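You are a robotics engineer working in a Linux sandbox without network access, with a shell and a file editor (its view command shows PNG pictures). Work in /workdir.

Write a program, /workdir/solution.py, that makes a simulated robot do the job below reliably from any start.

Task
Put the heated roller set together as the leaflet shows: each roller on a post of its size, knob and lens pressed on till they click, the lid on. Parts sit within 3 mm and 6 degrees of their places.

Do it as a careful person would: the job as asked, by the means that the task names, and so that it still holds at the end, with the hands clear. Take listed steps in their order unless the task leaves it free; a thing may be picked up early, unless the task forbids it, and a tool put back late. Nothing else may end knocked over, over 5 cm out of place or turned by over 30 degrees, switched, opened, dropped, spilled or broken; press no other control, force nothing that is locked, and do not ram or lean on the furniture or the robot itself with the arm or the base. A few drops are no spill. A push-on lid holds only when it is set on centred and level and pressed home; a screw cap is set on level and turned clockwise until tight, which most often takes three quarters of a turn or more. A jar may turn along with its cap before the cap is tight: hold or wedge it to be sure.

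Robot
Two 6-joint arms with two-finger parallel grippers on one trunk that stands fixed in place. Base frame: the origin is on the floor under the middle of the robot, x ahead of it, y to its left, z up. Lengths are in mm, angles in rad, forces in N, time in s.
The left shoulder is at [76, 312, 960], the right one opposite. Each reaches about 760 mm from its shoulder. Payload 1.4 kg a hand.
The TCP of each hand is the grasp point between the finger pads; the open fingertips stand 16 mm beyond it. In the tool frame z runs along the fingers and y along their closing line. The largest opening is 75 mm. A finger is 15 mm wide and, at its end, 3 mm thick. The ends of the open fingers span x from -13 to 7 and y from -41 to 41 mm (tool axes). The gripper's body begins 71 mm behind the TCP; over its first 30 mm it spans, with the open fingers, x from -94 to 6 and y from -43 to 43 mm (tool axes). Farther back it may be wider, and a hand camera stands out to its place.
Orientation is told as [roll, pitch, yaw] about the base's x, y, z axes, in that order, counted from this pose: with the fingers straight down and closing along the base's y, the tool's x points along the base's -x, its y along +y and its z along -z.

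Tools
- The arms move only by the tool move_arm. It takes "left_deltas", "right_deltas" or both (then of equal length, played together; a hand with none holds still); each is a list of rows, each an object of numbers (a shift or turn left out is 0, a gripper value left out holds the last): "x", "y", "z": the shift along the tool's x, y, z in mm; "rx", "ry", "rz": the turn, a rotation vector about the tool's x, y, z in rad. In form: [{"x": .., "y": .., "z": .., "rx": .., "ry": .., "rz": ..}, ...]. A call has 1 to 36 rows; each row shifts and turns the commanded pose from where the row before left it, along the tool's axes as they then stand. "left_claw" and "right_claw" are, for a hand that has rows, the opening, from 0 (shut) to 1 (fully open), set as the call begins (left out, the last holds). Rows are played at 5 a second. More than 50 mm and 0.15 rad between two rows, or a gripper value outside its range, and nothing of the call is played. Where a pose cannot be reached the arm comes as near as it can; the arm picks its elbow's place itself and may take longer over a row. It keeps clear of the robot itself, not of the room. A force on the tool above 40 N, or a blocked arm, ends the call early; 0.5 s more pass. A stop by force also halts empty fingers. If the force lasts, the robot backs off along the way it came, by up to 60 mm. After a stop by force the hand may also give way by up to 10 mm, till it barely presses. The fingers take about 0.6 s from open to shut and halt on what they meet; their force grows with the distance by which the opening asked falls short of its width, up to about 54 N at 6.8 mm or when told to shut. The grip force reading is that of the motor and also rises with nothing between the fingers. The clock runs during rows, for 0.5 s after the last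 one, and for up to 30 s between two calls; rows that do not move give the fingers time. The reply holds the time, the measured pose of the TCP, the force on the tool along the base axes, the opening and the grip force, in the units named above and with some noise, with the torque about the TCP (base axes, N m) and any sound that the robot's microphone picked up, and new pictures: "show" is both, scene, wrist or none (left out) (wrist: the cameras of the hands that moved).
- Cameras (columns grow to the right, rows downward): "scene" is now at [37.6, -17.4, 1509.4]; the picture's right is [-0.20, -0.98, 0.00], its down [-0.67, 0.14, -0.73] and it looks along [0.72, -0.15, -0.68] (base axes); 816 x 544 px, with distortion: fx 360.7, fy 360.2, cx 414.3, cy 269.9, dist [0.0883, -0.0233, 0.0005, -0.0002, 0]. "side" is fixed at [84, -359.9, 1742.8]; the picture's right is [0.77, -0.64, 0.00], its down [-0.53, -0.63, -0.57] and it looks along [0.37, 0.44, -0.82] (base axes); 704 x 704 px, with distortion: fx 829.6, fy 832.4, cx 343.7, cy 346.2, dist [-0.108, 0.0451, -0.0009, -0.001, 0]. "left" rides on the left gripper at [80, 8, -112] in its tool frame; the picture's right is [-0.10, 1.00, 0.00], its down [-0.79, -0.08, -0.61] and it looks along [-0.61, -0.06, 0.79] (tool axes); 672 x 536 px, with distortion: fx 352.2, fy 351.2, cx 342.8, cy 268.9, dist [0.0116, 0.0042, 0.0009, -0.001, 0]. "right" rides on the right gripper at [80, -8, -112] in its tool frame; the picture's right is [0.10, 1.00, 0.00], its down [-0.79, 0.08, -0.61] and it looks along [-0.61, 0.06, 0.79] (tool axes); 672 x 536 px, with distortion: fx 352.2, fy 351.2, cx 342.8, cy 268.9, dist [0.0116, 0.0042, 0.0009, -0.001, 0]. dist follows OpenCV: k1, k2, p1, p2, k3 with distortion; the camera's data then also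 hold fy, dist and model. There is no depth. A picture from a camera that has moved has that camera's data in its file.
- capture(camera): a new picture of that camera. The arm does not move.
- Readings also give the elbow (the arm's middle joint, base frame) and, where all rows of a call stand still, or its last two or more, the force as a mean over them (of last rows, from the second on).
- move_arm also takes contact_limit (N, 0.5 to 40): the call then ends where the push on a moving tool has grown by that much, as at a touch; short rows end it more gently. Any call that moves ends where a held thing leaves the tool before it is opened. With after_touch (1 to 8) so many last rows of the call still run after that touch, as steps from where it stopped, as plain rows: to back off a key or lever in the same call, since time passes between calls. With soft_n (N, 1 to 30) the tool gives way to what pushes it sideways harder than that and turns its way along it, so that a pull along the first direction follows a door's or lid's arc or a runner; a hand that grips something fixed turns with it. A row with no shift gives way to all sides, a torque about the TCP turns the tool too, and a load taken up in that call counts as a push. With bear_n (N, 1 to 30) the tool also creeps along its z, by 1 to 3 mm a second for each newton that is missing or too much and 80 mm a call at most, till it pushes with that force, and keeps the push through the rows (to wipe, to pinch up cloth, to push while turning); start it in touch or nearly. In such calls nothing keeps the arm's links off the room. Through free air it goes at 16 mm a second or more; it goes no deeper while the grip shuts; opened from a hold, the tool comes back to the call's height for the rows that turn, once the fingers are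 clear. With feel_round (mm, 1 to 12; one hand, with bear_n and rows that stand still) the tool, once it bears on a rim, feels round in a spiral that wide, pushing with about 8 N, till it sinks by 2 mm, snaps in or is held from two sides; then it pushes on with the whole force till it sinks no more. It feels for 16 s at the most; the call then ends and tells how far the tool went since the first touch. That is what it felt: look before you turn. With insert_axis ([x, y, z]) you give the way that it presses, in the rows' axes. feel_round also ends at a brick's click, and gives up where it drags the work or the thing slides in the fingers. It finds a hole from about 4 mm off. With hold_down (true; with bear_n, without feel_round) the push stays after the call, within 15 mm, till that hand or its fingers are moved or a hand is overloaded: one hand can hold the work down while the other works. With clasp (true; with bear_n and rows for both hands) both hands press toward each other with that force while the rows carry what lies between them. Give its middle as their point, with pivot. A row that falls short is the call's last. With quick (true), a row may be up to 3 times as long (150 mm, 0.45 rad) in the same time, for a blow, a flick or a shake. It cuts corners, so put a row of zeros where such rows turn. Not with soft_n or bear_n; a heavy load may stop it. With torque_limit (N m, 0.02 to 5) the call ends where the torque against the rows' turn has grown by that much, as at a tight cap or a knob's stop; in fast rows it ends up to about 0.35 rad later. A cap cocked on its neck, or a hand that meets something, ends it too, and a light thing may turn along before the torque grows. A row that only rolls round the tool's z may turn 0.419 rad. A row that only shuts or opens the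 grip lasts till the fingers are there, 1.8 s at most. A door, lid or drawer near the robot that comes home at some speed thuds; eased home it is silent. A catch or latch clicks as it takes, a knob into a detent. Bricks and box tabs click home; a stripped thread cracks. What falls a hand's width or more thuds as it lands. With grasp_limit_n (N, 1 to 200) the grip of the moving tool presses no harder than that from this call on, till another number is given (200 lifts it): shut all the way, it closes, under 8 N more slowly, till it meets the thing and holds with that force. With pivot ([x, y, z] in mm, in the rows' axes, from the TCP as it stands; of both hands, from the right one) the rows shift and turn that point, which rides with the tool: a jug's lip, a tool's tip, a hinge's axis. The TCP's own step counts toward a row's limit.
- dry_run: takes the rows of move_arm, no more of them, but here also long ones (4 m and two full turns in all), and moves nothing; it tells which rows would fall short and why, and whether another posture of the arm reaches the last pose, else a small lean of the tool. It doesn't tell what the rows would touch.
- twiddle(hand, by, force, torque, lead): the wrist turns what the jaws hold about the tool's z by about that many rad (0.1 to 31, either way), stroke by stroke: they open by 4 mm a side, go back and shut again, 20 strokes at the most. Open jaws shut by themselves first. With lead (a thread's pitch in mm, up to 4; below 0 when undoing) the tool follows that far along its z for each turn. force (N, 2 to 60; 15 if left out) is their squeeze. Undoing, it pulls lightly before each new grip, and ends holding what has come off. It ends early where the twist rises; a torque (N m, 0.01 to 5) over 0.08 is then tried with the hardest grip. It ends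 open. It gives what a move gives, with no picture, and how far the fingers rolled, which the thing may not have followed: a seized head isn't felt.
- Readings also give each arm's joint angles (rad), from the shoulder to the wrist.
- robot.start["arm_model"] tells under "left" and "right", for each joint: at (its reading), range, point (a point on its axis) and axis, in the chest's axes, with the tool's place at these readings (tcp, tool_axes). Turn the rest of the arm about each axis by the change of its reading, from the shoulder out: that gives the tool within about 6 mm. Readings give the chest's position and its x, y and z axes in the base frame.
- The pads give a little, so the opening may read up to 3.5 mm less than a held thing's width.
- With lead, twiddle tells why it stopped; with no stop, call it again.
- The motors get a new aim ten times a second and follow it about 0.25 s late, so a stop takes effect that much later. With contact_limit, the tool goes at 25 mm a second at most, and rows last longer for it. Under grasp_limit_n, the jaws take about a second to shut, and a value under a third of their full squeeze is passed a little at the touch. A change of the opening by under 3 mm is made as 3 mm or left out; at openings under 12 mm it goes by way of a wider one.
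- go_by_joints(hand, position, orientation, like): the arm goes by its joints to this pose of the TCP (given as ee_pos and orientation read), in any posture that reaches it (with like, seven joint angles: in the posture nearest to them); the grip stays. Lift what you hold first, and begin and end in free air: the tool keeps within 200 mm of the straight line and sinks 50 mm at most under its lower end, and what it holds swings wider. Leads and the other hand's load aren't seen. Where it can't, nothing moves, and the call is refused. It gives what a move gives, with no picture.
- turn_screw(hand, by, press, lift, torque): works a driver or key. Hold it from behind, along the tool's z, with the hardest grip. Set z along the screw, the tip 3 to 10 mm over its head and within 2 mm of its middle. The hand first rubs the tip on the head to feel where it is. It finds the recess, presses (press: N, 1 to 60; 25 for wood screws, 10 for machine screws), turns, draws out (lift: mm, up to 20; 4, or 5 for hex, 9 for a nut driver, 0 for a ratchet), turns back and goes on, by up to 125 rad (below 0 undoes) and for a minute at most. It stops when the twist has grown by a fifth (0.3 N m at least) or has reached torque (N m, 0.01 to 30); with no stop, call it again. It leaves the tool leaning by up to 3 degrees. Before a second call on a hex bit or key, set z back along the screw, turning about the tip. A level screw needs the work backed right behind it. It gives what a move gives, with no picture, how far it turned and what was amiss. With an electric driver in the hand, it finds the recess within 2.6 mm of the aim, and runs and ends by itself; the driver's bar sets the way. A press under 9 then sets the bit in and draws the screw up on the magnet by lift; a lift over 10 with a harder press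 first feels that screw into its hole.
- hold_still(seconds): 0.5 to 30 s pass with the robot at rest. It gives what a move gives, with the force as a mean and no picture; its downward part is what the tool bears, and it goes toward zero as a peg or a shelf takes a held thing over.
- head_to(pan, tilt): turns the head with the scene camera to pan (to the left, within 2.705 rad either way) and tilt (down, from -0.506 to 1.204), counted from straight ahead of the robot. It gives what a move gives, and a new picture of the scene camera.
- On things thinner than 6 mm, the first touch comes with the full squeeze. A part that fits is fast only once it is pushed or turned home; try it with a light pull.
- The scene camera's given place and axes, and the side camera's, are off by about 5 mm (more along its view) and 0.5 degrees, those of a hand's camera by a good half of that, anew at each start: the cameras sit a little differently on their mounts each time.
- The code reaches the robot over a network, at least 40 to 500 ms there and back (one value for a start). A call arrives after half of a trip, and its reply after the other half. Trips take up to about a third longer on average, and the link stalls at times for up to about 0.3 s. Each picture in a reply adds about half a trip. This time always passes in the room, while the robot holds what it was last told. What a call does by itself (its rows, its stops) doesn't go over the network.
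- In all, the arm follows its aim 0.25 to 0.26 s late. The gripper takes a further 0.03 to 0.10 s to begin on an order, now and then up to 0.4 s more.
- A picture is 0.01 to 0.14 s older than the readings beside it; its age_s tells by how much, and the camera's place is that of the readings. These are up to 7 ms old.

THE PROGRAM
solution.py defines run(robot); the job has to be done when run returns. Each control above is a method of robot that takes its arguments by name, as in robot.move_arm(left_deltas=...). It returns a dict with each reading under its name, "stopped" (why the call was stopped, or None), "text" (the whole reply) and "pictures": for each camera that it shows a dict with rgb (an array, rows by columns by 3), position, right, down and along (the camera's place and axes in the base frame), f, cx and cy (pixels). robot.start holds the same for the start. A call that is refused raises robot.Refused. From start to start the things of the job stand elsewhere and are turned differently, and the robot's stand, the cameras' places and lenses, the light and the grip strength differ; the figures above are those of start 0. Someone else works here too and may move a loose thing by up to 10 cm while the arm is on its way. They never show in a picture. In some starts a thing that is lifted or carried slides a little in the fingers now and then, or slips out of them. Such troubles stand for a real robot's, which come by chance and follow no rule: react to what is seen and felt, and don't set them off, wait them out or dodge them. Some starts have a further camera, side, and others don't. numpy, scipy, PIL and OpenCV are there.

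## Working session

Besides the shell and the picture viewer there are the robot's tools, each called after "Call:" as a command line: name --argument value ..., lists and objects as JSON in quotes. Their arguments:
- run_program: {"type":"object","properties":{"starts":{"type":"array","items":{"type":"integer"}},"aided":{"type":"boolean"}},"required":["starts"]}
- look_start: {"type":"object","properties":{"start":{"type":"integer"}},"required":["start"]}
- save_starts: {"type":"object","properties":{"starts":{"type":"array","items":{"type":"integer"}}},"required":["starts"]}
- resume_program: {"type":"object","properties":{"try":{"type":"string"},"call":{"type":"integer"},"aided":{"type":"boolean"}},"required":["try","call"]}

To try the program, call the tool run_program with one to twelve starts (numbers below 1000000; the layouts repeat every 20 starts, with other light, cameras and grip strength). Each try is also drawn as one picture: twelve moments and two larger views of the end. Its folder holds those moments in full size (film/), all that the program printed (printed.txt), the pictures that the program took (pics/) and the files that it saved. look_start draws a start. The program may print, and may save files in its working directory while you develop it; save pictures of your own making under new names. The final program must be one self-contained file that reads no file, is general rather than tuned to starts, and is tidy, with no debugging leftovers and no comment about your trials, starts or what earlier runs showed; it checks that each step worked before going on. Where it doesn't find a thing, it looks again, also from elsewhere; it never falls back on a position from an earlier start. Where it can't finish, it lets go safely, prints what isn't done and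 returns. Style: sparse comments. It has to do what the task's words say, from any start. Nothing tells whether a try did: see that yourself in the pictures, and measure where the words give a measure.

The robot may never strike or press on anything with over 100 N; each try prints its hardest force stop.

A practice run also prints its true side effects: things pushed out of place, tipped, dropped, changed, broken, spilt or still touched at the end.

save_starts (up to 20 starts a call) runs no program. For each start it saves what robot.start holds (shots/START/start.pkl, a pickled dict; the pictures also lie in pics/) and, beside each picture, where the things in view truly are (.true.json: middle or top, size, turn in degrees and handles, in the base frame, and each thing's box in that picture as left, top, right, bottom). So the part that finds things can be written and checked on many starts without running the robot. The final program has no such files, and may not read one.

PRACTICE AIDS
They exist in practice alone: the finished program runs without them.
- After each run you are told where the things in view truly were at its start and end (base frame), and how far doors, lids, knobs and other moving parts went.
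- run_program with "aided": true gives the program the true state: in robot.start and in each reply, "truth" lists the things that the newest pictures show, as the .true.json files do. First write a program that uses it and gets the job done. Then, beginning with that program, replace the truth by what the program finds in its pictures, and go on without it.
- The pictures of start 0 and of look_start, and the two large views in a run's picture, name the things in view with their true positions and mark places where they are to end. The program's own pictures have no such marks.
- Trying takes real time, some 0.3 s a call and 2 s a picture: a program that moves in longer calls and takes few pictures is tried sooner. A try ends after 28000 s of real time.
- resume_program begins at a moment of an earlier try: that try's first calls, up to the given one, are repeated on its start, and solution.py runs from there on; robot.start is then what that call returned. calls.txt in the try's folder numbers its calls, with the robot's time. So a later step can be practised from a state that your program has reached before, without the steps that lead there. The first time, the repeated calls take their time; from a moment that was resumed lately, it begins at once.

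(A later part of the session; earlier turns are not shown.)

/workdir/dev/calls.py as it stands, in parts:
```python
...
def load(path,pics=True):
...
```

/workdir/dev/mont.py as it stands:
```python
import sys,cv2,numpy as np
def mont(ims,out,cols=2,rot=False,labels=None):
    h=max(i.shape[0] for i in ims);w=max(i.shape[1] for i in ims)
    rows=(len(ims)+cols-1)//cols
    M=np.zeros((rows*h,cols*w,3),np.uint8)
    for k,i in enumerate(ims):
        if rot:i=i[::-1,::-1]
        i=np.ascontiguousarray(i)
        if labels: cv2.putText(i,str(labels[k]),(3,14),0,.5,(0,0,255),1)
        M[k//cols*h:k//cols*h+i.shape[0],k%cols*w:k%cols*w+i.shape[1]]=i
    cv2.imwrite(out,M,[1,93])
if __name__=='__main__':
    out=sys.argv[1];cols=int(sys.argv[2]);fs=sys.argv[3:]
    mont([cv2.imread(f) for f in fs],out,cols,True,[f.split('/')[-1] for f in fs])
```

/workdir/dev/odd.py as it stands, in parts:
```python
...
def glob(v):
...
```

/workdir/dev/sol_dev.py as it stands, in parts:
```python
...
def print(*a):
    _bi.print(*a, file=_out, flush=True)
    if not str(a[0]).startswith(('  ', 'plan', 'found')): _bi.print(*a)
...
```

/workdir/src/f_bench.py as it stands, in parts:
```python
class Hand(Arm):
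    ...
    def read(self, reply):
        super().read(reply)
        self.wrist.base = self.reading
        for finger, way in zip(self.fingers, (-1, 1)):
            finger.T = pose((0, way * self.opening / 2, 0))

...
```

```bash
cd /workdir && sed -n 214,234p runs/050_start404/log.txt | cut -c1-200; python3 - <<'E'
import pickle,numpy as np
f=open('runs/050_start404/calls.pkl','rb');C=[]
while True:
    try:C.append(pickle.load(f))
    except EOFError:break
for n in range(265,273):
    nm,k,r=C[n];s='left'
    lid=[(t['centre'],t['tilt'],t['yaw']) for t in r.get('truth',[]) if 'lid' in t['name']]
    print(n,r['clock'],[(x,len(v)) if isinstance(v,list) else (x,v) for x,v in k.items()],r[s+'_ee_pos'],r[s+'_force'],r[s+'_opening'],r[s+'_grasp_force'],lid,r.get('heard'))
print(C[269][2]['text'][:600])
E
grep -n "def lid_shape" -A12 src/c_shapes.py; grep -n "def finger_shape" -A16 src/c_shapes.py; grep -l "lid has slipped" runs/*/printed.txt
```

```text
plan lid left 3.9 [ 48.  -23.2  -1.1] False
    gape [np.float64(3.0), np.float64(0.5), np.float64(-2.0)]
    look #263 l [  5.2 -13.6  -5.   -0.   -1.8  -0.4] [ 1.6 -0.8  0.6] lid:293/0.8
    look #265 l [  5.  -16.   -5.8   0.1  -1.5  -0.2] [ 1.6 -3.2 -0.1] lid:263/0.8
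    align [-1.  -1.   0.8] 0.3
    grasp miss [-0.1 -1.   0.3]
    opening 69.5
    look #268 l [  5.4 -15.5  -5.8   0.1  -1.5  -0.2] [ 1.9 -2.8 -0.1] lid:239/0.9
   #269 STOPPED stopped in row 9 (left hand): the held thing left the tool; the commanded pose is now the measured one
Trying again: the lid has slipped out.
    look #272 r [ 17.5 -12.9  -2.    1.4   3.3  -1.1] [-0.5  0.6 -3. ] hea:18/0.8 lar:6/1.0 len:11/0.7 kno:4/1.0
      try lid [ 504.9 -137.3  748.1] False 312.0 0.92
    look #275 l [ -0.8 -12.4  -0.4  -1.1  -1.2  -0.1] [-0.9 -2.1  1.4] pin:10/1.0 kno:12/0.8 lid:217/0.9
plan lid left 5.1 [ 48.  -22.6  -1.2] False
    gape [np.float64(3.0), np.float64(0.5), np.float64(-2.0)]
    look #277 l [  5.  -13.7  -5.    0.2  -1.4   0.1] [ 1.2 -0.4  0.2] lid:293/0.9
    look #279 l [  4.9 -13.6  -5.    0.3  -1.4   0.3] [ 1.1 -0.3  0.6] lid:264/0.9
    align [ 0.2 -1.1 -0.9] 0.3
    grasp miss [ 0.  -0.6 -1.1]
    opening 69.5
    look #284 l [  4.7 -13.1  -5.1   0.3  -1.4   0.3] [0.8 0.1 0.5] lid:238/0.8
265 716.8 [('left_deltas', 1), ('show', 'wrist')] [509.5, -124.6, 862.3] [-0.3, 0.0, 0.8] 74.9 0.1 [([514.0, -127.0, 793.0], 0, -112.0)] None
266 719.5 [('left_deltas', 6)] [510.3, -124.5, 838.0] [-0.2, 0.2, 0.9] 74.9 0.0 [([514.0, -127.0, 793.0], 0, -112.0)] None
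267 721.8 [('left_deltas', 6), ('left_claw', 0.0)] [510.7, -124.0, 837.7] [-0.9, -0.3, 5.2] 69.5 53.9 [([514.0, -128.0, 793.0], 0, -112.0)] None
268 722.9 [('left_deltas', 1), ('show', 'wrist')] [510.8, -124.0, 837.7] [0.0, 0.2, 4.2] 69.5 53.3 [([514.0, -128.0, 793.0], 0, -112.0)] None
269 726.6 [('left_deltas', 24)] [521.0, -114.5, 954.8] [-3.4, 3.7, -0.3] 0.0 39.6 [([515.0, -127.0, 793.0], 0, -111.0)] None
270 733.5 [('left_deltas', 27)] [292.5, 373.6, 995.9] [-2.8, -0.8, -1.3] 0.0 39.6 [([515.0, -127.0, 793.0], 0, -111.0)] None
271 737.6 [('right_deltas', 15), ('right_claw', 1.0)] [292.7, 373.7, 996.2] [-1.3, -0.5, -1.8] 0.0 39.3 [([515.0, -127.0, 793.0], 0, -111.0)] None
272 738.7 [('right_deltas', 1), ('show', 'wrist')] [292.7, 373.8, 996.3] [-2.0, 0.1, -1.2] 0.0 39.7 [([515.0, -127.0, 793.0], 0, -111.0)] None
clock: 726.6
left_ee_pos: [521.0, -114.5, 954.8]
left_orientation: [-0.005, -0.829, -0.384]
left_force: [-3.4, 3.7, -0.3]
left_ft_torque: [0.07, 0.04, -0.01]
left_opening: 0.0
left_grasp_force: 39.6
left_joint angles: [0.791, 0.925, 0.0, 0.754, 0.675, 1.862, 0.283]
left_elbow: [221.9, 136.1, 1118.9]
right_ee_pos: [293.5, -338.2, 1018.0]
right_orientation: [0.077, -0.185, -0.08]
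right_force: [-0.3, -0.4, -1.0]
right_ft_torque: [0.0, -0.02, 0.0]
right_opening: 74.9
right_grasp_force: 0.1
right_joint angles: [-0.209, -0.119, 0.0, 1.772, 1.316, 1.47, -0.127]
right_elbow: [49.0, -298.0, 1222.0]
lef
118:def lid_shape():
119-    return [block((-56.6, 56.6), (-99.7, 99.7), (0, 71.8), 'tint', 3.5, True),
120-            block((-7.9, 7.9), (-34.6, 34.6), (71.8, 89.5), 'dark', 2.5)]
121-
122-
123-def finger_shape(side):
124-    """In tool axes, from the inner face."""
125-    cuts = [[(x, side * y, z) for x in (7, far) for y in (0, thick)]
126-            for z, far, thick in ((16, -4, 2.8), (-15.5, -32, 8.2), (-53, -62, 24.5))]
127-    return [Solid(cuts[0] + cuts[1], 'dark'), Solid(cuts[1] + cuts[2]), block((-70, 8), (0, side * 32), (-80, -53))]
128-
129-
130-def palm_shape():
123:def finger_shape(side):
124-    """In tool axes, from the inner face."""
125-    cuts = [[(x, side * y, z) for x in (7, far) for y in (0, thick)]
126-            for z, far, thick in ((16, -4, 2.8), (-15.5, -32, 8.2), (-53, -62, 24.5))]
127-    return [Solid(cuts[0] + cuts[1], 'dark'), Solid(cuts[1] + cuts[2]), block((-70, 8), (0, side * 32), (-80, -53))]
128-
129-
130-def palm_shape():
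131-    return [block((-94, 8), (-45, 45), (-101, -56)), block((-94, 15), (-45, 45), (-200, -101))]
132-
133-
134-def camera_shape(x, y, z):
135-    return [block((x - 12, x + 24), (y - 15, y + 15), (z - 26, z + 10), None, 12),
136-            block((15, x), (y - 7, y + 7), (z - 18, z))]
137-
138-
runs/022_start0/printed.txt
runs/022_start13/printed.txt
runs/022_start3/printed.txt
runs/022_start8/printed.txt
runs/026_start1/printed.txt
runs/026_start11/printed.txt
runs/026_start4/printed.txt
runs/026_start6/printed.txt
runs/027_start8/printed.txt
runs/033_start56/printed.txt
runs/034_start73/printed.txt
runs/034_start77/printed.txt
runs/036_start98/printed.txt
runs/037_start100/printed.txt
runs/039_start112/printed.txt
runs/040_start207/printed.txt
runs/043_start306/printed.txt
runs/049_start403/printed.txt
runs/049_start404/printed.txt
runs/049_start405/printed.txt
runs/049_start411/printed.txt
runs/050_start404/printed.txt
```

```bash
cd /workdir && for r in 028 029 030 031 032 033 034 035 036 037 038 039 040 043 044 049 050; do n=$(ls -d runs/${r}_* 2>/dev/null | wc -l); d=$(cat runs/${r}_*/printed.txt 2>/dev/null| grep -c DROP); echo "$r n=$n drop=$d: $(cat runs/${r}_*/printed.txt 2>/dev/null | grep 'slipped out' | sed 's/.*: the //; s/ has slipped out.//' | sort | uniq -c | tr -s ' ' | tr '\n' ';')"; done
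python3 - <<'E'
import pickle,numpy as np,glob,re
for d in sorted(glob.glob('/workdir/runs/0[3-5]*')):
    try: L=open(d+'/log.txt').read()
    except: continue
    if 'DROP' in L: continue
    ls=L.split('\n')
    for i,l in enumerate(ls):
        if 'left the tool' in l:
            plan=[x for x in ls[:i] if x.startswith('plan')][-1]; miss=[x for x in ls[:i] if 'grasp miss' in x][-1]
            k=max(j for j in range(i) if 'opening' in ls[j])
            print(d[-12:],plan[:50],miss.strip(),'| lines since grip',i-k,'|',l.strip()[:38])
E
```

```text
028 n=12 drop=0:  1 large roller; 1 medium roller; 2 small roller;
029 n=6 drop=0:  1 medium roller;
030 n=4 drop=8:  4 knob; 4 lens;
031 n=4 drop=19:  4 large roller; 4 lens; 4 medium roller; 4 pin cup; 4 small roller;
032 n=12 drop=0:  1 large roller; 1 small roller;
033 n=12 drop=0:  2 large roller; 1 lid;
034 n=12 drop=0:  2 lid; 1 small roller;
035 n=12 drop=0:  1 medium roller;
036 n=12 drop=0:  1 lid;
037 n=6 drop=0:  1 lid;
038 n=8 drop=0: 
039 n=12 drop=0:  1 lid;
040 n=12 drop=0:  1 knob; 1 lid; 2 medium roller;
043 n=12 drop=0:  1 lid;
044 n=12 drop=0:  1 knob;
049 n=12 drop=0:  4 lid; 1 pin cup;
050 n=4 drop=0:  1 lid;
/032_start44 plan small roller left 3.2 [ 40.  -44.5  -8.3] Fal grasp miss [-0.5 -0.6  1. ] | lines since grip 2 | #126 STOPPED stopped in row 8 (left ha
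/032_start53 plan large roller left 3.2 [48.  -4.5 -5.9] False grasp miss [-0.5  0.8 -1.4] | lines since grip 2 | #15 STOPPED stopped in row 6 (left han
/033_start56 plan lid left 3.8 [ 48.  -20.5   0.1] False grasp miss [0.6 1.  0.2] | lines since grip 2 | #291 STOPPED stopped in row 8 (left ha
/033_start64 plan large roller left 3.2 [48.  -5.1 -6.9] False grasp miss [0.4 0.7 0.1] | lines since grip 2 | #15 STOPPED stopped in row 6 (left han
/033_start64 plan large roller left 7.0 [60.  97.3 -6.4] False grasp miss [-0.   0.4  0.6] | lines since grip 2 | #43 STOPPED stopped in row 15 (left ha
/034_start73 plan lid left 3.8 [ 48.  -20.1   0.4] False grasp miss [ 0.7 -0.1  1.8] | lines since grip 2 | #287 STOPPED stopped in row 7 (left ha
/034_start77 plan small roller left 3.3 [ 44.  -43.4  -7.7] Fal grasp miss [ 0.3 -1.1  0.9] | lines since grip 2 | #125 STOPPED stopped in row 7 (left ha
/034_start77 plan lid left 4.1 [ 52.  -21.7  -0.5] False grasp miss [1.3 1.3 1.4] | lines since grip 2 | #323 STOPPED stopped in row 7 (left ha
/035_start79 plan medium roller left 3.0 [ 36.  -30.5  -3.3] Fa grasp miss [ 0.  -1.3  1. ] | lines since grip 2 | #79 STOPPED stopped in row 10 (left ha
/036_start98 plan lid left 3.8 [ 48.  -20.1   0.2] False grasp miss [-0.3 -1.1 -0. ] | lines since grip 2 | #282 STOPPED stopped in row 7 (left ha
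037_start100 plan lid left 3.8 [ 48.  -17.3   0.4] False grasp miss [ 0.6  0.2 -0.1] | lines since grip 2 | #365 STOPPED stopped in row 7 (left ha
039_start112 plan lid left 3.6 [ 44.  -15.9   1.2] False grasp miss [-1.4  0.8  0.7] | lines since grip 2 | #307 STOPPED stopped in row 7 (left ha
s/041_start1 plan medium roller left 14.8 [-130.   -20.9   84.6 grasp miss [-0.5 -0.9 -0.3] | lines since grip 2 | #225 STOPPED stopped in row 25 (left h
s/041_start1 plan small roller left 7.9 [60.  -5.4 -3.6] False grasp miss [-0.  -0.8  0.5] | lines since grip 34 | #805 STOPPED stopped in row 19 (left h
s/041_start1 plan small roller left 12.2 [  52.  -101.3   -3.6] grasp miss [-0.9 -0.2  0.7] | lines since grip 2 | #833 STOPPED stopped in row 10 (left h
041_start204 plan large roller left 19.5 [-130.    -4.8   83. ] grasp miss [-0.3 -0.9  0.4] | lines since grip 2 | #17 STOPPED stopped in row 9 (left han
041_start204 plan medium roller left 2.9 [ 36.  -29.1  -1.8] Fa grasp miss [-0.5  0.1  0.4] | lines since grip 2 | #210 STOPPED stopped in row 10 (left h
s/042_start8 plan large roller left 19.5 [-130.    -7.1   80.6] grasp miss [0.1 0.9 0.6] | lines since grip 2 | #17 STOPPED stopped in row 9 (left han
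045_start317 plan large roller left 2.8 [ 36.  -16.   -8.8] Fal grasp miss [ 0.4 -0.2 -0.3] | lines since grip 2 | #40 STOPPED stopped in row 6 (left han
050_start404 plan lid left 3.9 [ 48.  -23.2  -1.1] False grasp miss [-0.1 -1.   0.3] | lines since grip 2 | #269 STOPPED stopped in row 9 (left ha
```

```bash
cd /workdir && python3 dev/mont.py v/a.jpg 6 $(ls runs/049_start410/pics/*.png | tail -30 | head -18); python3 -c "
import cv2;i=cv2.imread('v/a.jpg');cv2.imwrite('v/a.jpg',cv2.resize(i,None,fx=.48,fy=.48,interpolation=cv2.INTER_AREA))"
```

```text
(no output)
```

View /workdir/v/a.jpg

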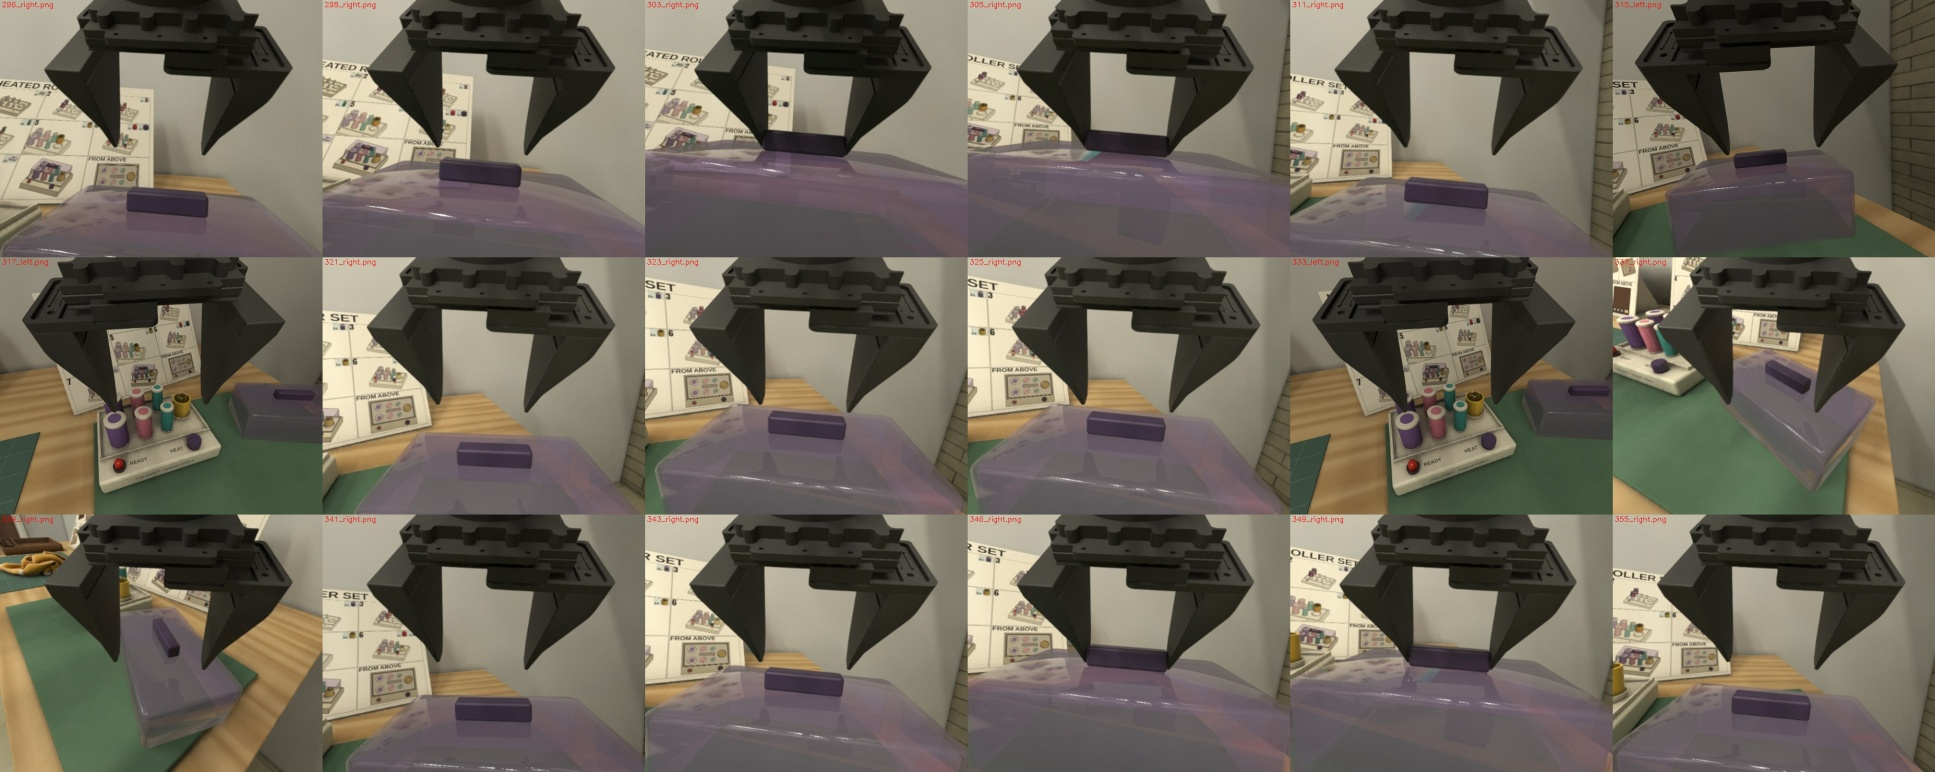

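```bash
cd /workdir && md5sum solution.py dev/final_v4.py
```

```text
b41fc62895e33adca7d0b3bc1a03d43b  solution.py
b41fc62895e33adca7d0b3bc1a03d43b  dev/final_v4.py
```

Call:
run_program --starts '[412,413,414,415,416,417,418,419,420,421,422,423]'

```text
start 412: the program ran to its end; ended at 773 s after 313 calls; force stops 0; side effects: none; picture: runs/051_start412/film.png
truly, at the start (base frame, mm): large roller middle [503.0, 257.0, 779.0], turned 180.0 degrees; large roller middle [503.0, 187.0, 779.0], turned 180.0 degrees; medium roller middle [503.0, 119.0, 779.0], turned 180.0 degrees; medium roller middle [503.0, 55.0, 779.0], turned 180.0 degrees; small roller middle [503.0, -45.0, 779.0], turned 180.0 degrees; small roller middle [503.0, -103.0, 779.0], turned 180.0 degrees; pin cup middle [503.0, -197.0, 774.0], turned 180.0 degrees; roller lid middle [661.0, -110.0, 793.0], turned -90.0 degrees; heat knob middle [553.0, -140.0, 757.0], turned 180.0 degrees; lamp lens middle [563.0, -200.0, 758.0], turned 180.0 degrees; hair towel middle [576.0, 576.0, 763.0], its own corners [[556.0, 567.0, 745.0], [682.0, 479.0, 748.0], [667.0, 660.0, 745.0], [465.0, 712.0, 745.0]], 33% lying open
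truly, at the end (base frame, mm): large roller middle [684.0, 228.0, 815.0], turned -179.0 degrees; large roller middle [625.0, 228.0, 815.0], turned -172.0 degrees; medium roller middle [685.0, 178.0, 815.0], turned -158.0 degrees; medium roller middle [625.0, 178.0, 815.0], turned -152.0 degrees; small roller middle [685.0, 134.0, 815.0], turned -146.0 degrees; small roller middle [624.0, 133.0, 815.0], turned -144.0 degrees; pin cup middle [654.0, 90.0, 810.0], turned -106.0 degrees; roller lid middle [654.0, 160.0, 829.0], turned -90.0 degrees; heat knob middle [573.0, 100.0, 793.0], turned -160.0 degrees; lamp lens middle [573.0, 235.0, 794.0], turned -131.0 degrees; hair towel middle [576.0, 576.0, 763.0], its own corners [[556.0, 567.0, 745.0], [682.0, 479.0, 748.0], [667.0, 660.0, 745.0], [465.0, 712.0, 745.0]], 33% lying open
The roller set is put together.

start 413: the program ran to its end; ended at 714 s after 317 calls; force stops 0; side effects: none; picture: runs/051_start413/film.png
truly, at the start (base frame, mm): large roller middle [503.0, 257.0, 779.0], turned 180.0 degrees; large roller middle [503.0, 187.0, 779.0], turned 180.0 degrees; medium roller middle [503.0, 119.0, 779.0], turned 180.0 degrees; medium roller middle [503.0, 55.0, 779.0], turned 180.0 degrees; small roller middle [503.0, -45.0, 779.0], turned 180.0 degrees; small roller middle [503.0, -103.0, 779.0], turned 180.0 degrees; pin cup middle [503.0, -197.0, 774.0], turned 180.0 degrees; roller lid middle [661.0, -110.0, 793.0], turned -90.0 degrees; heat knob middle [553.0, -140.0, 757.0], turned 180.0 degrees; lamp lens middle [563.0, -200.0, 758.0], turned 180.0 degrees; green work board middle [575.0, 25.0, 744.0], turned -90.0 degrees; roller heater middle [638.0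, 160.0, 791.0], turned -90.0 degrees
truly, at the end (base frame, mm): large roller middle [684.0, 228.0, 815.0], turned 178.0 degrees; large roller middle [625.0, 228.0, 815.0], turned 165.0 degrees; medium roller middle [685.0, 178.0, 815.0], turned -159.0 degrees; medium roller middle [625.0, 178.0, 815.0], turned -153.0 degrees; small roller middle [684.0, 134.0, 815.0], turned -146.0 degrees; small roller middle [625.0, 134.0, 815.0], turned -144.0 degrees; pin cup middle [654.0, 90.0, 810.0], turned -124.0 degrees; roller lid middle [654.0, 160.0, 829.0], turned -90.0 degrees; heat knob middle [573.0, 100.0, 793.0], turned -160.0 degrees; lamp lens middle [573.0, 235.0, 794.0], turned -129.0 degrees
Trying again: the large roller is not where it was.
The roller set is put together.

start 414: the program ran to its end; ended at 828 s after 352 calls; force stops 0; side effects: none; picture: runs/051_start414/film.png
truly, at the start (base frame, mm): large roller middle [503.0, 257.0, 779.0], turned 180.0 degrees; large roller middle [503.0, 187.0, 779.0], turned 180.0 degrees; medium roller middle [503.0, 119.0, 779.0], turned 180.0 degrees; medium roller middle [503.0, 55.0, 779.0], turned 180.0 degrees; small roller middle [503.0, -45.0, 779.0], turned 180.0 degrees; small roller middle [503.0, -103.0, 779.0], turned 180.0 degrees; pin cup middle [503.0, -197.0, 774.0], turned 180.0 degrees; roller lid middle [661.0, -110.0, 793.0], turned -90.0 degrees; heat knob middle [553.0, -140.0, 757.0], turned 180.0 degrees; lamp lens middle [563.0, -200.0, 758.0], turned 180.0 degrees; green work board middle [575.0, 25.0, 744.0], turned -90.0 degrees; roller heater middle [638.0, 160.0, 791.0], turned -90.0 degrees
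truly, at the end (base frame, mm): large roller middle [684.0, 227.0, 815.0], turned 178.0 degrees; large roller middle [624.0, 228.0, 815.0], turned -173.0 degrees; medium roller middle [685.0, 178.0, 815.0], turned -159.0 degrees; medium roller middle [625.0, 178.0, 815.0], turned -153.0 degrees; small roller middle [685.0, 134.0, 815.0], turned -147.0 degrees; small roller middle [625.0, 133.0, 815.0], turned -144.0 degrees; pin cup middle [655.0, 90.0, 810.0], turned -105.0 degrees; roller lid middle [655.0, 160.0, 829.0], turned -90.0 degrees; heat knob middle [574.0, 100.0, 793.0], turned -160.0 degrees; lamp lens middle [574.0, 235.0, 794.0], turned -125.0 degrees
Trying again: the lens has not clicked.
The roller set is put together.

start 415: the program ran to its end; ended at 761 s after 325 calls; force stops 0; side effects: none; picture: runs/051_start415/film.png
truly, at the start (base frame, mm): large roller middle [503.0, 257.0, 779.0], turned 180.0 degrees; large roller middle [503.0, 187.0, 779.0], turned 180.0 degrees; medium roller middle [503.0, 119.0, 779.0], turned 180.0 degrees; medium roller middle [503.0, 55.0, 779.0], turned 180.0 degrees; small roller middle [503.0, -45.0, 779.0], turned 180.0 degrees; small roller middle [503.0, -103.0, 779.0], turned 180.0 degrees; pin cup middle [503.0, -197.0, 774.0], turned 180.0 degrees; roller lid middle [661.0, -110.0, 793.0], turned -90.0 degrees; heat knob middle [553.0, -140.0, 757.0], turned 180.0 degrees; lamp lens middle [563.0, -200.0, 758.0], turned 180.0 degrees; hair towel middle [576.0, 576.0, 763.0], its own corners [[556.0, 567.0, 745.0], [682.0, 479.0, 748.0], [667.0, 660.0, 745.0], [465.0, 712.0, 745.0]], 33% lying open
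truly, at the end (base frame, mm): large roller middle [685.0, 227.0, 815.0], turned 178.0 degrees; large roller middle [625.0, 228.0, 815.0], turned -173.0 degrees; medium roller middle [685.0, 178.0, 815.0], turned -159.0 degrees; medium roller middle [625.0, 178.0, 815.0], turned -153.0 degrees; small roller middle [685.0, 134.0, 815.0], turned -147.0 degrees; small roller middle [624.0, 133.0, 815.0], turned -134.0 degrees; pin cup middle [655.0, 89.0, 810.0], turned -109.0 degrees; roller lid middle [656.0, 159.0, 829.0], turned -90.0 degrees; heat knob middle [574.0, 100.0, 793.0], turned -160.0 degrees; lamp lens middle [574.0, 235.0, 794.0], turned -131.0 degrees; hair towel middle [576.0, 576.0, 763.0], its own corners [[556.0, 567.0, 745.0], [682.0, 479.0, 748.0], [667.0, 660.0, 745.0], [465.0, 712.0, 745.0]], 33% lying open
Trying again: the lid is not where it was.
The roller set is put together.

start 416: the program ran to its end; ended at 720 s after 320 calls; force stops 0; side effects: none; picture: runs/051_start416/film.png
truly, at the start (base frame, mm): large roller middle [503.0, 257.0, 779.0], turned 180.0 degrees; large roller middle [503.0, 187.0, 779.0], turned 180.0 degrees; medium roller middle [503.0, 119.0, 779.0], turned 180.0 degrees; medium roller middle [503.0, 55.0, 779.0], turned 180.0 degrees; small roller middle [503.0, -45.0, 779.0], turned 180.0 degrees; small roller middle [503.0, -103.0, 779.0], turned 180.0 degrees; pin cup middle [503.0, -197.0, 774.0], turned 180.0 degrees; roller lid middle [661.0, -110.0, 793.0], turned -90.0 degrees; heat knob middle [553.0, -140.0, 757.0], turned 180.0 degrees; lamp lens middle [563.0, -200.0, 758.0], turned 180.0 degrees; hair towel middle [576.0, 576.0, 763.0], its own corners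 [[556.0, 567.0, 745.0], [682.0, 479.0, 748.0], [667.0, 660.0, 745.0], [465.0, 712.0, 745.0]], 33% lying open
truly, at the end (base frame, mm): large roller middle [685.0, 227.0, 815.0], turned 179.0 degrees; large roller middle [625.0, 227.0, 815.0], turned -173.0 degrees; medium roller middle [685.0, 178.0, 815.0], turned -159.0 degrees; medium roller middle [625.0, 178.0, 815.0], turned -153.0 degrees; small roller middle [685.0, 134.0, 815.0], turned -148.0 degrees; small roller middle [625.0, 133.0, 815.0], turned -144.0 degrees; pin cup middle [655.0, 90.0, 810.0], turned -107.0 degrees; roller lid middle [654.0, 160.0, 829.0], turned -90.0 degrees; heat knob middle [573.0, 100.0, 793.0], turned -160.0 degrees; lamp lens middle [573.0, 235.0, 794.0], turned -132.0 degrees; hair towel middle [576.0, 576.0, 763.0], its own corners [[556.0, 567.0, 745.0], [682.0, 479.0, 748.0], [667.0, 660.0, 745.0], [465.0, 712.0, 745.0]], 33% lying open
The roller set is put together.

start 417: the program ran to its end; ended at 806 s after 396 calls; force stops 0; side effects: none; picture: runs/051_start417/film.png
truly, at the start (base frame, mm): large roller middle [503.0, 257.0, 779.0], turned 180.0 degrees; large roller middle [503.0, 187.0, 779.0], turned 180.0 degrees; medium roller middle [503.0, 119.0, 779.0], turned 180.0 degrees; medium roller middle [503.0, 55.0, 779.0], turned 180.0 degrees; small roller middle [503.0, -45.0, 779.0], turned 180.0 degrees; small roller middle [503.0, -103.0, 779.0], turned 180.0 degrees; pin cup middle [503.0, -197.0, 774.0], turned 180.0 degrees; roller lid middle [661.0, -110.0, 793.0], turned -90.0 degrees; heat knob middle [553.0, -140.0, 757.0], turned 180.0 degrees; lamp lens middle [563.0, -200.0, 758.0], turned 180.0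 degrees; hair towel middle [576.0, 576.0, 763.0], its own corners [[556.0, 567.0, 745.0], [682.0, 479.0, 748.0], [667.0, 660.0, 745.0], [465.0, 712.0, 745.0]], 33% lying open
truly, at the end (base frame, mm): large roller middle [685.0, 227.0, 815.0], turned 180.0 degrees; large roller middle [625.0, 228.0, 815.0], turned -173.0 degrees; medium roller middle [685.0, 178.0, 815.0], turned -159.0 degrees; medium roller middle [625.0, 178.0, 815.0], turned -154.0 degrees; small roller middle [685.0, 134.0, 815.0], turned -148.0 degrees; small roller middle [625.0, 134.0, 815.0], turned -145.0 degrees; pin cup middle [655.0, 90.0, 810.0], turned -108.0 degrees; roller lid middle [655.0, 160.0, 829.0], turned -90.0 degrees; heat knob middle [574.0, 100.0, 793.0], turned -161.0 degrees; lamp lens middle [574.0, 235.0, 794.0], turned -132.0 degrees; hair towel middle [576.0, 576.0, 763.0], its own corners [[556.0, 567.0, 745.0], [682.0, 479.0, 748.0], [667.0, 660.0, 745.0], [465.0, 712.0, 745.0]], 33% lying open
Trying again: the small roller does not go in.
The roller set is put together.

start 418: the program ran to its end; ended at 781 s after 301 calls; force stops 0; side effects: none; picture: runs/051_start418/film.png
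truly, at the start (base frame, mm): large roller middle [503.0, 257.0, 779.0], turned 180.0 degrees; large roller middle [503.0, 187.0, 779.0], turned 180.0 degrees; medium roller middle [503.0, 119.0, 779.0], turned 180.0 degrees; medium roller middle [503.0, 55.0, 779.0], turned 180.0 degrees; small roller middle [503.0, -45.0, 779.0], turned 180.0 degrees; small roller middle [503.0, -103.0, 779.0], turned 180.0 degrees; pin cup middle [503.0, -197.0, 774.0], turned 180.0 degrees; roller lid middle [661.0, -110.0, 793.0], turned -90.0 degrees; heat knob middle [553.0, -140.0, 757.0], turned 180.0 degrees; lamp lens middle [563.0, -200.0, 758.0], turned 180.0 degrees; green work board middle [575.0, 25.0, 744.0], turned -90.0 degrees; roller heater middle [638.0, 160.0, 791.0], turned -90.0 degrees
truly, at the end (base frame, mm): large roller middle [684.0, 228.0, 815.0], turned 179.0 degrees; large roller middle [625.0, 227.0, 815.0], turned -173.0 degrees; medium roller middle [685.0, 178.0, 815.0], turned -159.0 degrees; medium roller middle [624.0, 178.0, 815.0], turned -153.0 degrees; small roller middle [684.0, 134.0, 815.0], turned -146.0 degrees; small roller middle [624.0, 134.0, 815.0], turned -143.0 degrees; pin cup middle [655.0, 89.0, 810.0], turned -106.0 degrees; roller lid middle [654.0, 160.0, 829.0], turned -90.0 degrees; heat knob middle [574.0, 100.0, 793.0], turned -160.0 degrees; lamp lens middle [573.0, 235.0, 794.0], turned -131.0 degrees
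The roller set is put together.

start 419: the program ran to its end; ended at 706 s after 316 calls; force stops 0; side effects: none; picture: runs/051_start419/film.png
truly, at the start (base frame, mm): large roller middle [503.0, 257.0, 779.0], turned 180.0 degrees; large roller middle [503.0, 187.0, 779.0], turned 180.0 degrees; medium roller middle [503.0, 119.0, 779.0], turned 180.0 degrees; medium roller middle [503.0, 55.0, 779.0], turned 180.0 degrees; small roller middle [503.0, -45.0, 779.0], turned 180.0 degrees; small roller middle [503.0, -103.0, 779.0], turned 180.0 degrees; pin cup middle [503.0, -197.0, 774.0], turned 180.0 degrees; roller lid middle [661.0, -110.0, 793.0], turned -90.0 degrees; heat knob middle [553.0, -140.0, 757.0], turned 180.0 degrees; lamp lens middle [563.0, -200.0, 758.0], turned 180.0 degrees; hair towel middle [576.0, 576.0, 763.0], its own corners [[556.0, 567.0, 745.0], [682.0, 479.0, 748.0], [667.0, 660.0, 745.0], [465.0, 712.0, 745.0]], 33% lying open
truly, at the end (base frame, mm): large roller middle [684.0, 227.0, 815.0], turned 179.0 degrees; large roller middle [625.0, 228.0, 815.0], turned -173.0 degrees; medium roller middle [685.0, 178.0, 815.0], turned -158.0 degrees; medium roller middle [625.0, 178.0, 815.0], turned -153.0 degrees; small roller middle [685.0, 133.0, 815.0], turned -147.0 degrees; small roller middle [625.0, 133.0, 815.0], turned -144.0 degrees; pin cup middle [655.0, 90.0, 810.0], turned -108.0 degrees; roller lid middle [654.0, 159.0, 829.0], turned -90.0 degrees; heat knob middle [573.0, 100.0, 793.0], turned -161.0 degrees; lamp lens middle [574.0, 235.0, 794.0], turned -134.0 degrees; hair towel middle [576.0, 576.0, 763.0], its own corners [[556.0, 567.0, 745.0], [682.0, 479.0, 748.0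], [667.0, 660.0, 745.0], [465.0, 712.0, 745.0]], 33% lying open
Trying again: the fingers do not get round the lid.
The roller set is put together.

start 420: the program ran to its end; ended at 726 s after 343 calls; force stops 0; side effects: none; picture: runs/051_start420/film.png
truly, at the start (base frame, mm): large roller middle [503.0, 257.0, 779.0], turned 180.0 degrees; large roller middle [503.0, 187.0, 779.0], turned 180.0 degrees; medium roller middle [503.0, 119.0, 779.0], turned 180.0 degrees; medium roller middle [503.0, 55.0, 779.0], turned 180.0 degrees; small roller middle [503.0, -45.0, 779.0], turned 180.0 degrees; small roller middle [503.0, -103.0, 779.0], turned 180.0 degrees; pin cup middle [503.0, -197.0, 774.0], turned 180.0 degrees; roller lid middle [661.0, -110.0, 793.0], turned -90.0 degrees; heat knob middle [553.0, -140.0, 757.0], turned 180.0 degrees; lamp lens middle [563.0, -200.0, 758.0], turned 180.0 degrees; green work board middle [575.0, 25.0, 744.0], turned -90.0 degrees; roller heater middle [638.0, 160.0, 791.0], turned -90.0 degrees
truly, at the end (base frame, mm): large roller middle [685.0, 228.0, 815.0], turned 179.0 degrees; large roller middle [625.0, 228.0, 815.0], turned -173.0 degrees; medium roller middle [685.0, 178.0, 815.0], turned -159.0 degrees; medium roller middle [625.0, 178.0, 815.0], turned -153.0 degrees; small roller middle [684.0, 134.0, 815.0], turned -148.0 degrees; small roller middle [624.0, 134.0, 815.0], turned -144.0 degrees; pin cup middle [655.0, 90.0, 810.0], turned -121.0 degrees; roller lid middle [654.0, 160.0, 829.0], turned -90.0 degrees; heat knob middle [574.0, 100.0, 793.0], turned -160.0 degrees; lamp lens middle [574.0, 235.0, 794.0], turned -128.0 degrees
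Trying again: the large roller is not where it was.
The roller set is put together.

start 421: the program ran to its end; ended at 699 s after 319 calls; force stops 0; side effects: none; picture: runs/051_start421/film.png
truly, at the start (base frame, mm): large roller middle [503.0, 257.0, 779.0], turned 180.0 degrees; large roller middle [503.0, 187.0, 779.0], turned 180.0 degrees; medium roller middle [503.0, 119.0, 779.0], turned 180.0 degrees; medium roller middle [503.0, 55.0, 779.0], turned 180.0 degrees; small roller middle [503.0, -45.0, 779.0], turned 180.0 degrees; small roller middle [503.0, -103.0, 779.0], turned 180.0 degrees; pin cup middle [503.0, -197.0, 774.0], turned 180.0 degrees; roller lid middle [661.0, -110.0, 793.0], turned -90.0 degrees; heat knob middle [553.0, -140.0, 757.0], turned 180.0 degrees; lamp lens middle [563.0, -200.0, 758.0], turned 180.0 degrees; roller heater middle [638.0, 160.0, 791.0], turned -90.0 degrees; green work board middle [575.0, 25.0, 744.0], turned -90.0 degrees
truly, at the end (base frame, mm): large roller middle [685.0, 228.0, 815.0], turned -179.0 degrees; large roller middle [625.0, 228.0, 815.0], turned -173.0 degrees; medium roller middle [685.0, 178.0, 815.0], turned -159.0 degrees; medium roller middle [625.0, 178.0, 815.0], turned -153.0 degrees; small roller middle [685.0, 134.0, 815.0], turned -147.0 degrees; small roller middle [624.0, 133.0, 815.0], turned -142.0 degrees; pin cup middle [655.0, 89.0, 810.0], turned -106.0 degrees; roller lid middle [654.0, 159.0, 829.0], turned -90.0 degrees; heat knob middle [573.0, 100.0, 793.0], turned -160.0 degrees; lamp lens middle [574.0, 235.0, 794.0], turned -131.0 degrees
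The roller set is put together.

start 422: the program ran to its end; ended at 1021 s after 379 calls; force stops 0; side effects: none; picture: runs/051_start422/film.png
truly, at the start (base frame, mm): large roller middle [503.0, 257.0, 779.0], turned 180.0 degrees; large roller middle [503.0, 187.0, 779.0], turned 180.0 degrees; medium roller middle [503.0, 119.0, 779.0], turned 180.0 degrees; medium roller middle [503.0, 55.0, 779.0], turned 180.0 degrees; small roller middle [503.0, -45.0, 779.0], turned 180.0 degrees; small roller middle [503.0, -103.0, 779.0], turned 180.0 degrees; pin cup middle [503.0, -197.0, 774.0], turned 180.0 degrees; roller lid middle [661.0, -110.0, 793.0], turned -90.0 degrees; heat knob middle [553.0, -140.0, 757.0], turned 180.0 degrees; lamp lens middle [563.0, -200.0, 758.0], turned 180.0 degrees; hair towel middle [576.0, 576.0, 763.0], its own corners [[556.0, 567.0, 745.0], [682.0, 479.0, 748.0], [667.0, 660.0, 745.0], [465.0, 712.0, 745.0]], 33% lying open
truly, at the end (base frame, mm): large roller middle [684.0, 227.0, 815.0], turned -180.0 degrees; large roller middle [625.0, 228.0, 815.0], turned -172.0 degrees; medium roller middle [685.0, 178.0, 815.0], turned -158.0 degrees; medium roller middle [625.0, 177.0, 815.0], turned -153.0 degrees; small roller middle [685.0, 133.0, 815.0], turned -147.0 degrees; small roller middle [625.0, 133.0, 815.0], turned 91.0 degrees; pin cup middle [655.0, 89.0, 810.0], turned -106.0 degrees; roller lid middle [655.0, 159.0, 829.0], turned -90.0 degrees; heat knob middle [574.0, 100.0, 793.0], turned -160.0 degrees; lamp lens middle [574.0, 235.0, 794.0], turned -130.0 degrees; hair towel middle [576.0, 576.0, 763.0], its own corners [[556.0, 567.0, 745.0], [682.0, 479.0, 748.0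], [667.0, 660.0, 745.0], [465.0, 712.0, 745.0]], 33% lying open
Trying again: the small roller has slipped out.
Trying again: the lid has slipped out.
Trying again: the lid has slipped out.
The roller set is put together.

start 423: the program ran to its end; ended at 855 s after 336 calls; force stops 0; side effects: none; picture: runs/051_start423/film.png
truly, at the start (base frame, mm): large roller middle [503.0, 257.0, 779.0], turned 180.0 degrees; large roller middle [503.0, 187.0, 779.0], turned 180.0 degrees; medium roller middle [503.0, 119.0, 779.0], turned 180.0 degrees; medium roller middle [503.0, 55.0, 779.0], turned 180.0 degrees; small roller middle [503.0, -45.0, 779.0], turned 180.0 degrees; small roller middle [503.0, -103.0, 779.0], turned 180.0 degrees; pin cup middle [503.0, -197.0, 774.0], turned 180.0 degrees; roller lid middle [661.0, -110.0, 793.0], turned -90.0 degrees; heat knob middle [553.0, -140.0, 757.0], turned 180.0 degrees; lamp lens middle [563.0, -200.0, 758.0], turned 180.0 degrees; hair towel middle [576.0, 576.0, 763.0], its own corners [[556.0, 567.0, 745.0], [682.0, 479.0, 748.0], [667.0, 660.0, 745.0], [465.0, 712.0, 745.0]], 33% lying open
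truly, at the end (base frame, mm): large roller middle [684.0, 228.0, 815.0], turned -177.0 degrees; large roller middle [624.0, 228.0, 815.0], turned -173.0 degrees; medium roller middle [685.0, 178.0, 815.0], turned -159.0 degrees; medium roller middle [625.0, 178.0, 815.0], turned -153.0 degrees; small roller middle [685.0, 134.0, 815.0], turned -147.0 degrees; small roller middle [624.0, 133.0, 815.0], turned -134.0 degrees; pin cup middle [655.0, 90.0, 810.0], turned -107.0 degrees; roller lid middle [654.0, 159.0, 829.0], turned -90.0 degrees; heat knob middle [574.0, 100.0, 793.0], turned -160.0 degrees; lamp lens middle [574.0, 235.0, 794.0], turned -131.0 degrees; hair towel middle [576.0, 576.0, 763.0], its own corners [[556.0, 567.0, 745.0], [682.0, 479.0, 748.0], [667.0, 660.0, 745.0], [465.0, 712.0, 745.0]], 33% lying open
The roller set is put together.
```

```bash
cd /workdir && python3 - <<'E'
import glob,cv2,numpy as np
ims=[]
for d in sorted(glob.glob('runs/051_*'))+sorted(glob.glob('runs/049_*')):
    f=sorted(glob.glob(d+'/pics/*.png'))[-1]
    i=cv2.imread(f)[200:536,170:560].copy();cv2.putText(i,d[-3:],(5,20),0,.7,(0,0,255),2);ims.append(cv2.resize(i,None,fx=.8,fy=.8,interpolation=cv2.INTER_AREA))
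cv2.imwrite('v/a.jpg',np.vstack([np.hstack(ims[k:k+6]) for k in range(0,24,6)]))
for s,out in (('417','b'),('422','c')):
    fs=sorted(glob.glob(f'runs/051_start{s}/pics/*.png'));print(s,len(fs))
    fs=fs[34:74]
    ims=[]
    for f in fs:
        i=cv2.imread(f);i=cv2.resize(i,(246,196),interpolation=cv2.INTER_AREA);cv2.putText(i,f.split('/')[-1][:5],(5,15),0,.5,(0,0,255),1);ims.append(i)
    cv2.imwrite(f'v/{out}.jpg',np.vstack([np.hstack(ims[k:k+8]) for k in range(0,40,8)]))
E
```

```text
417 113
422 116
```

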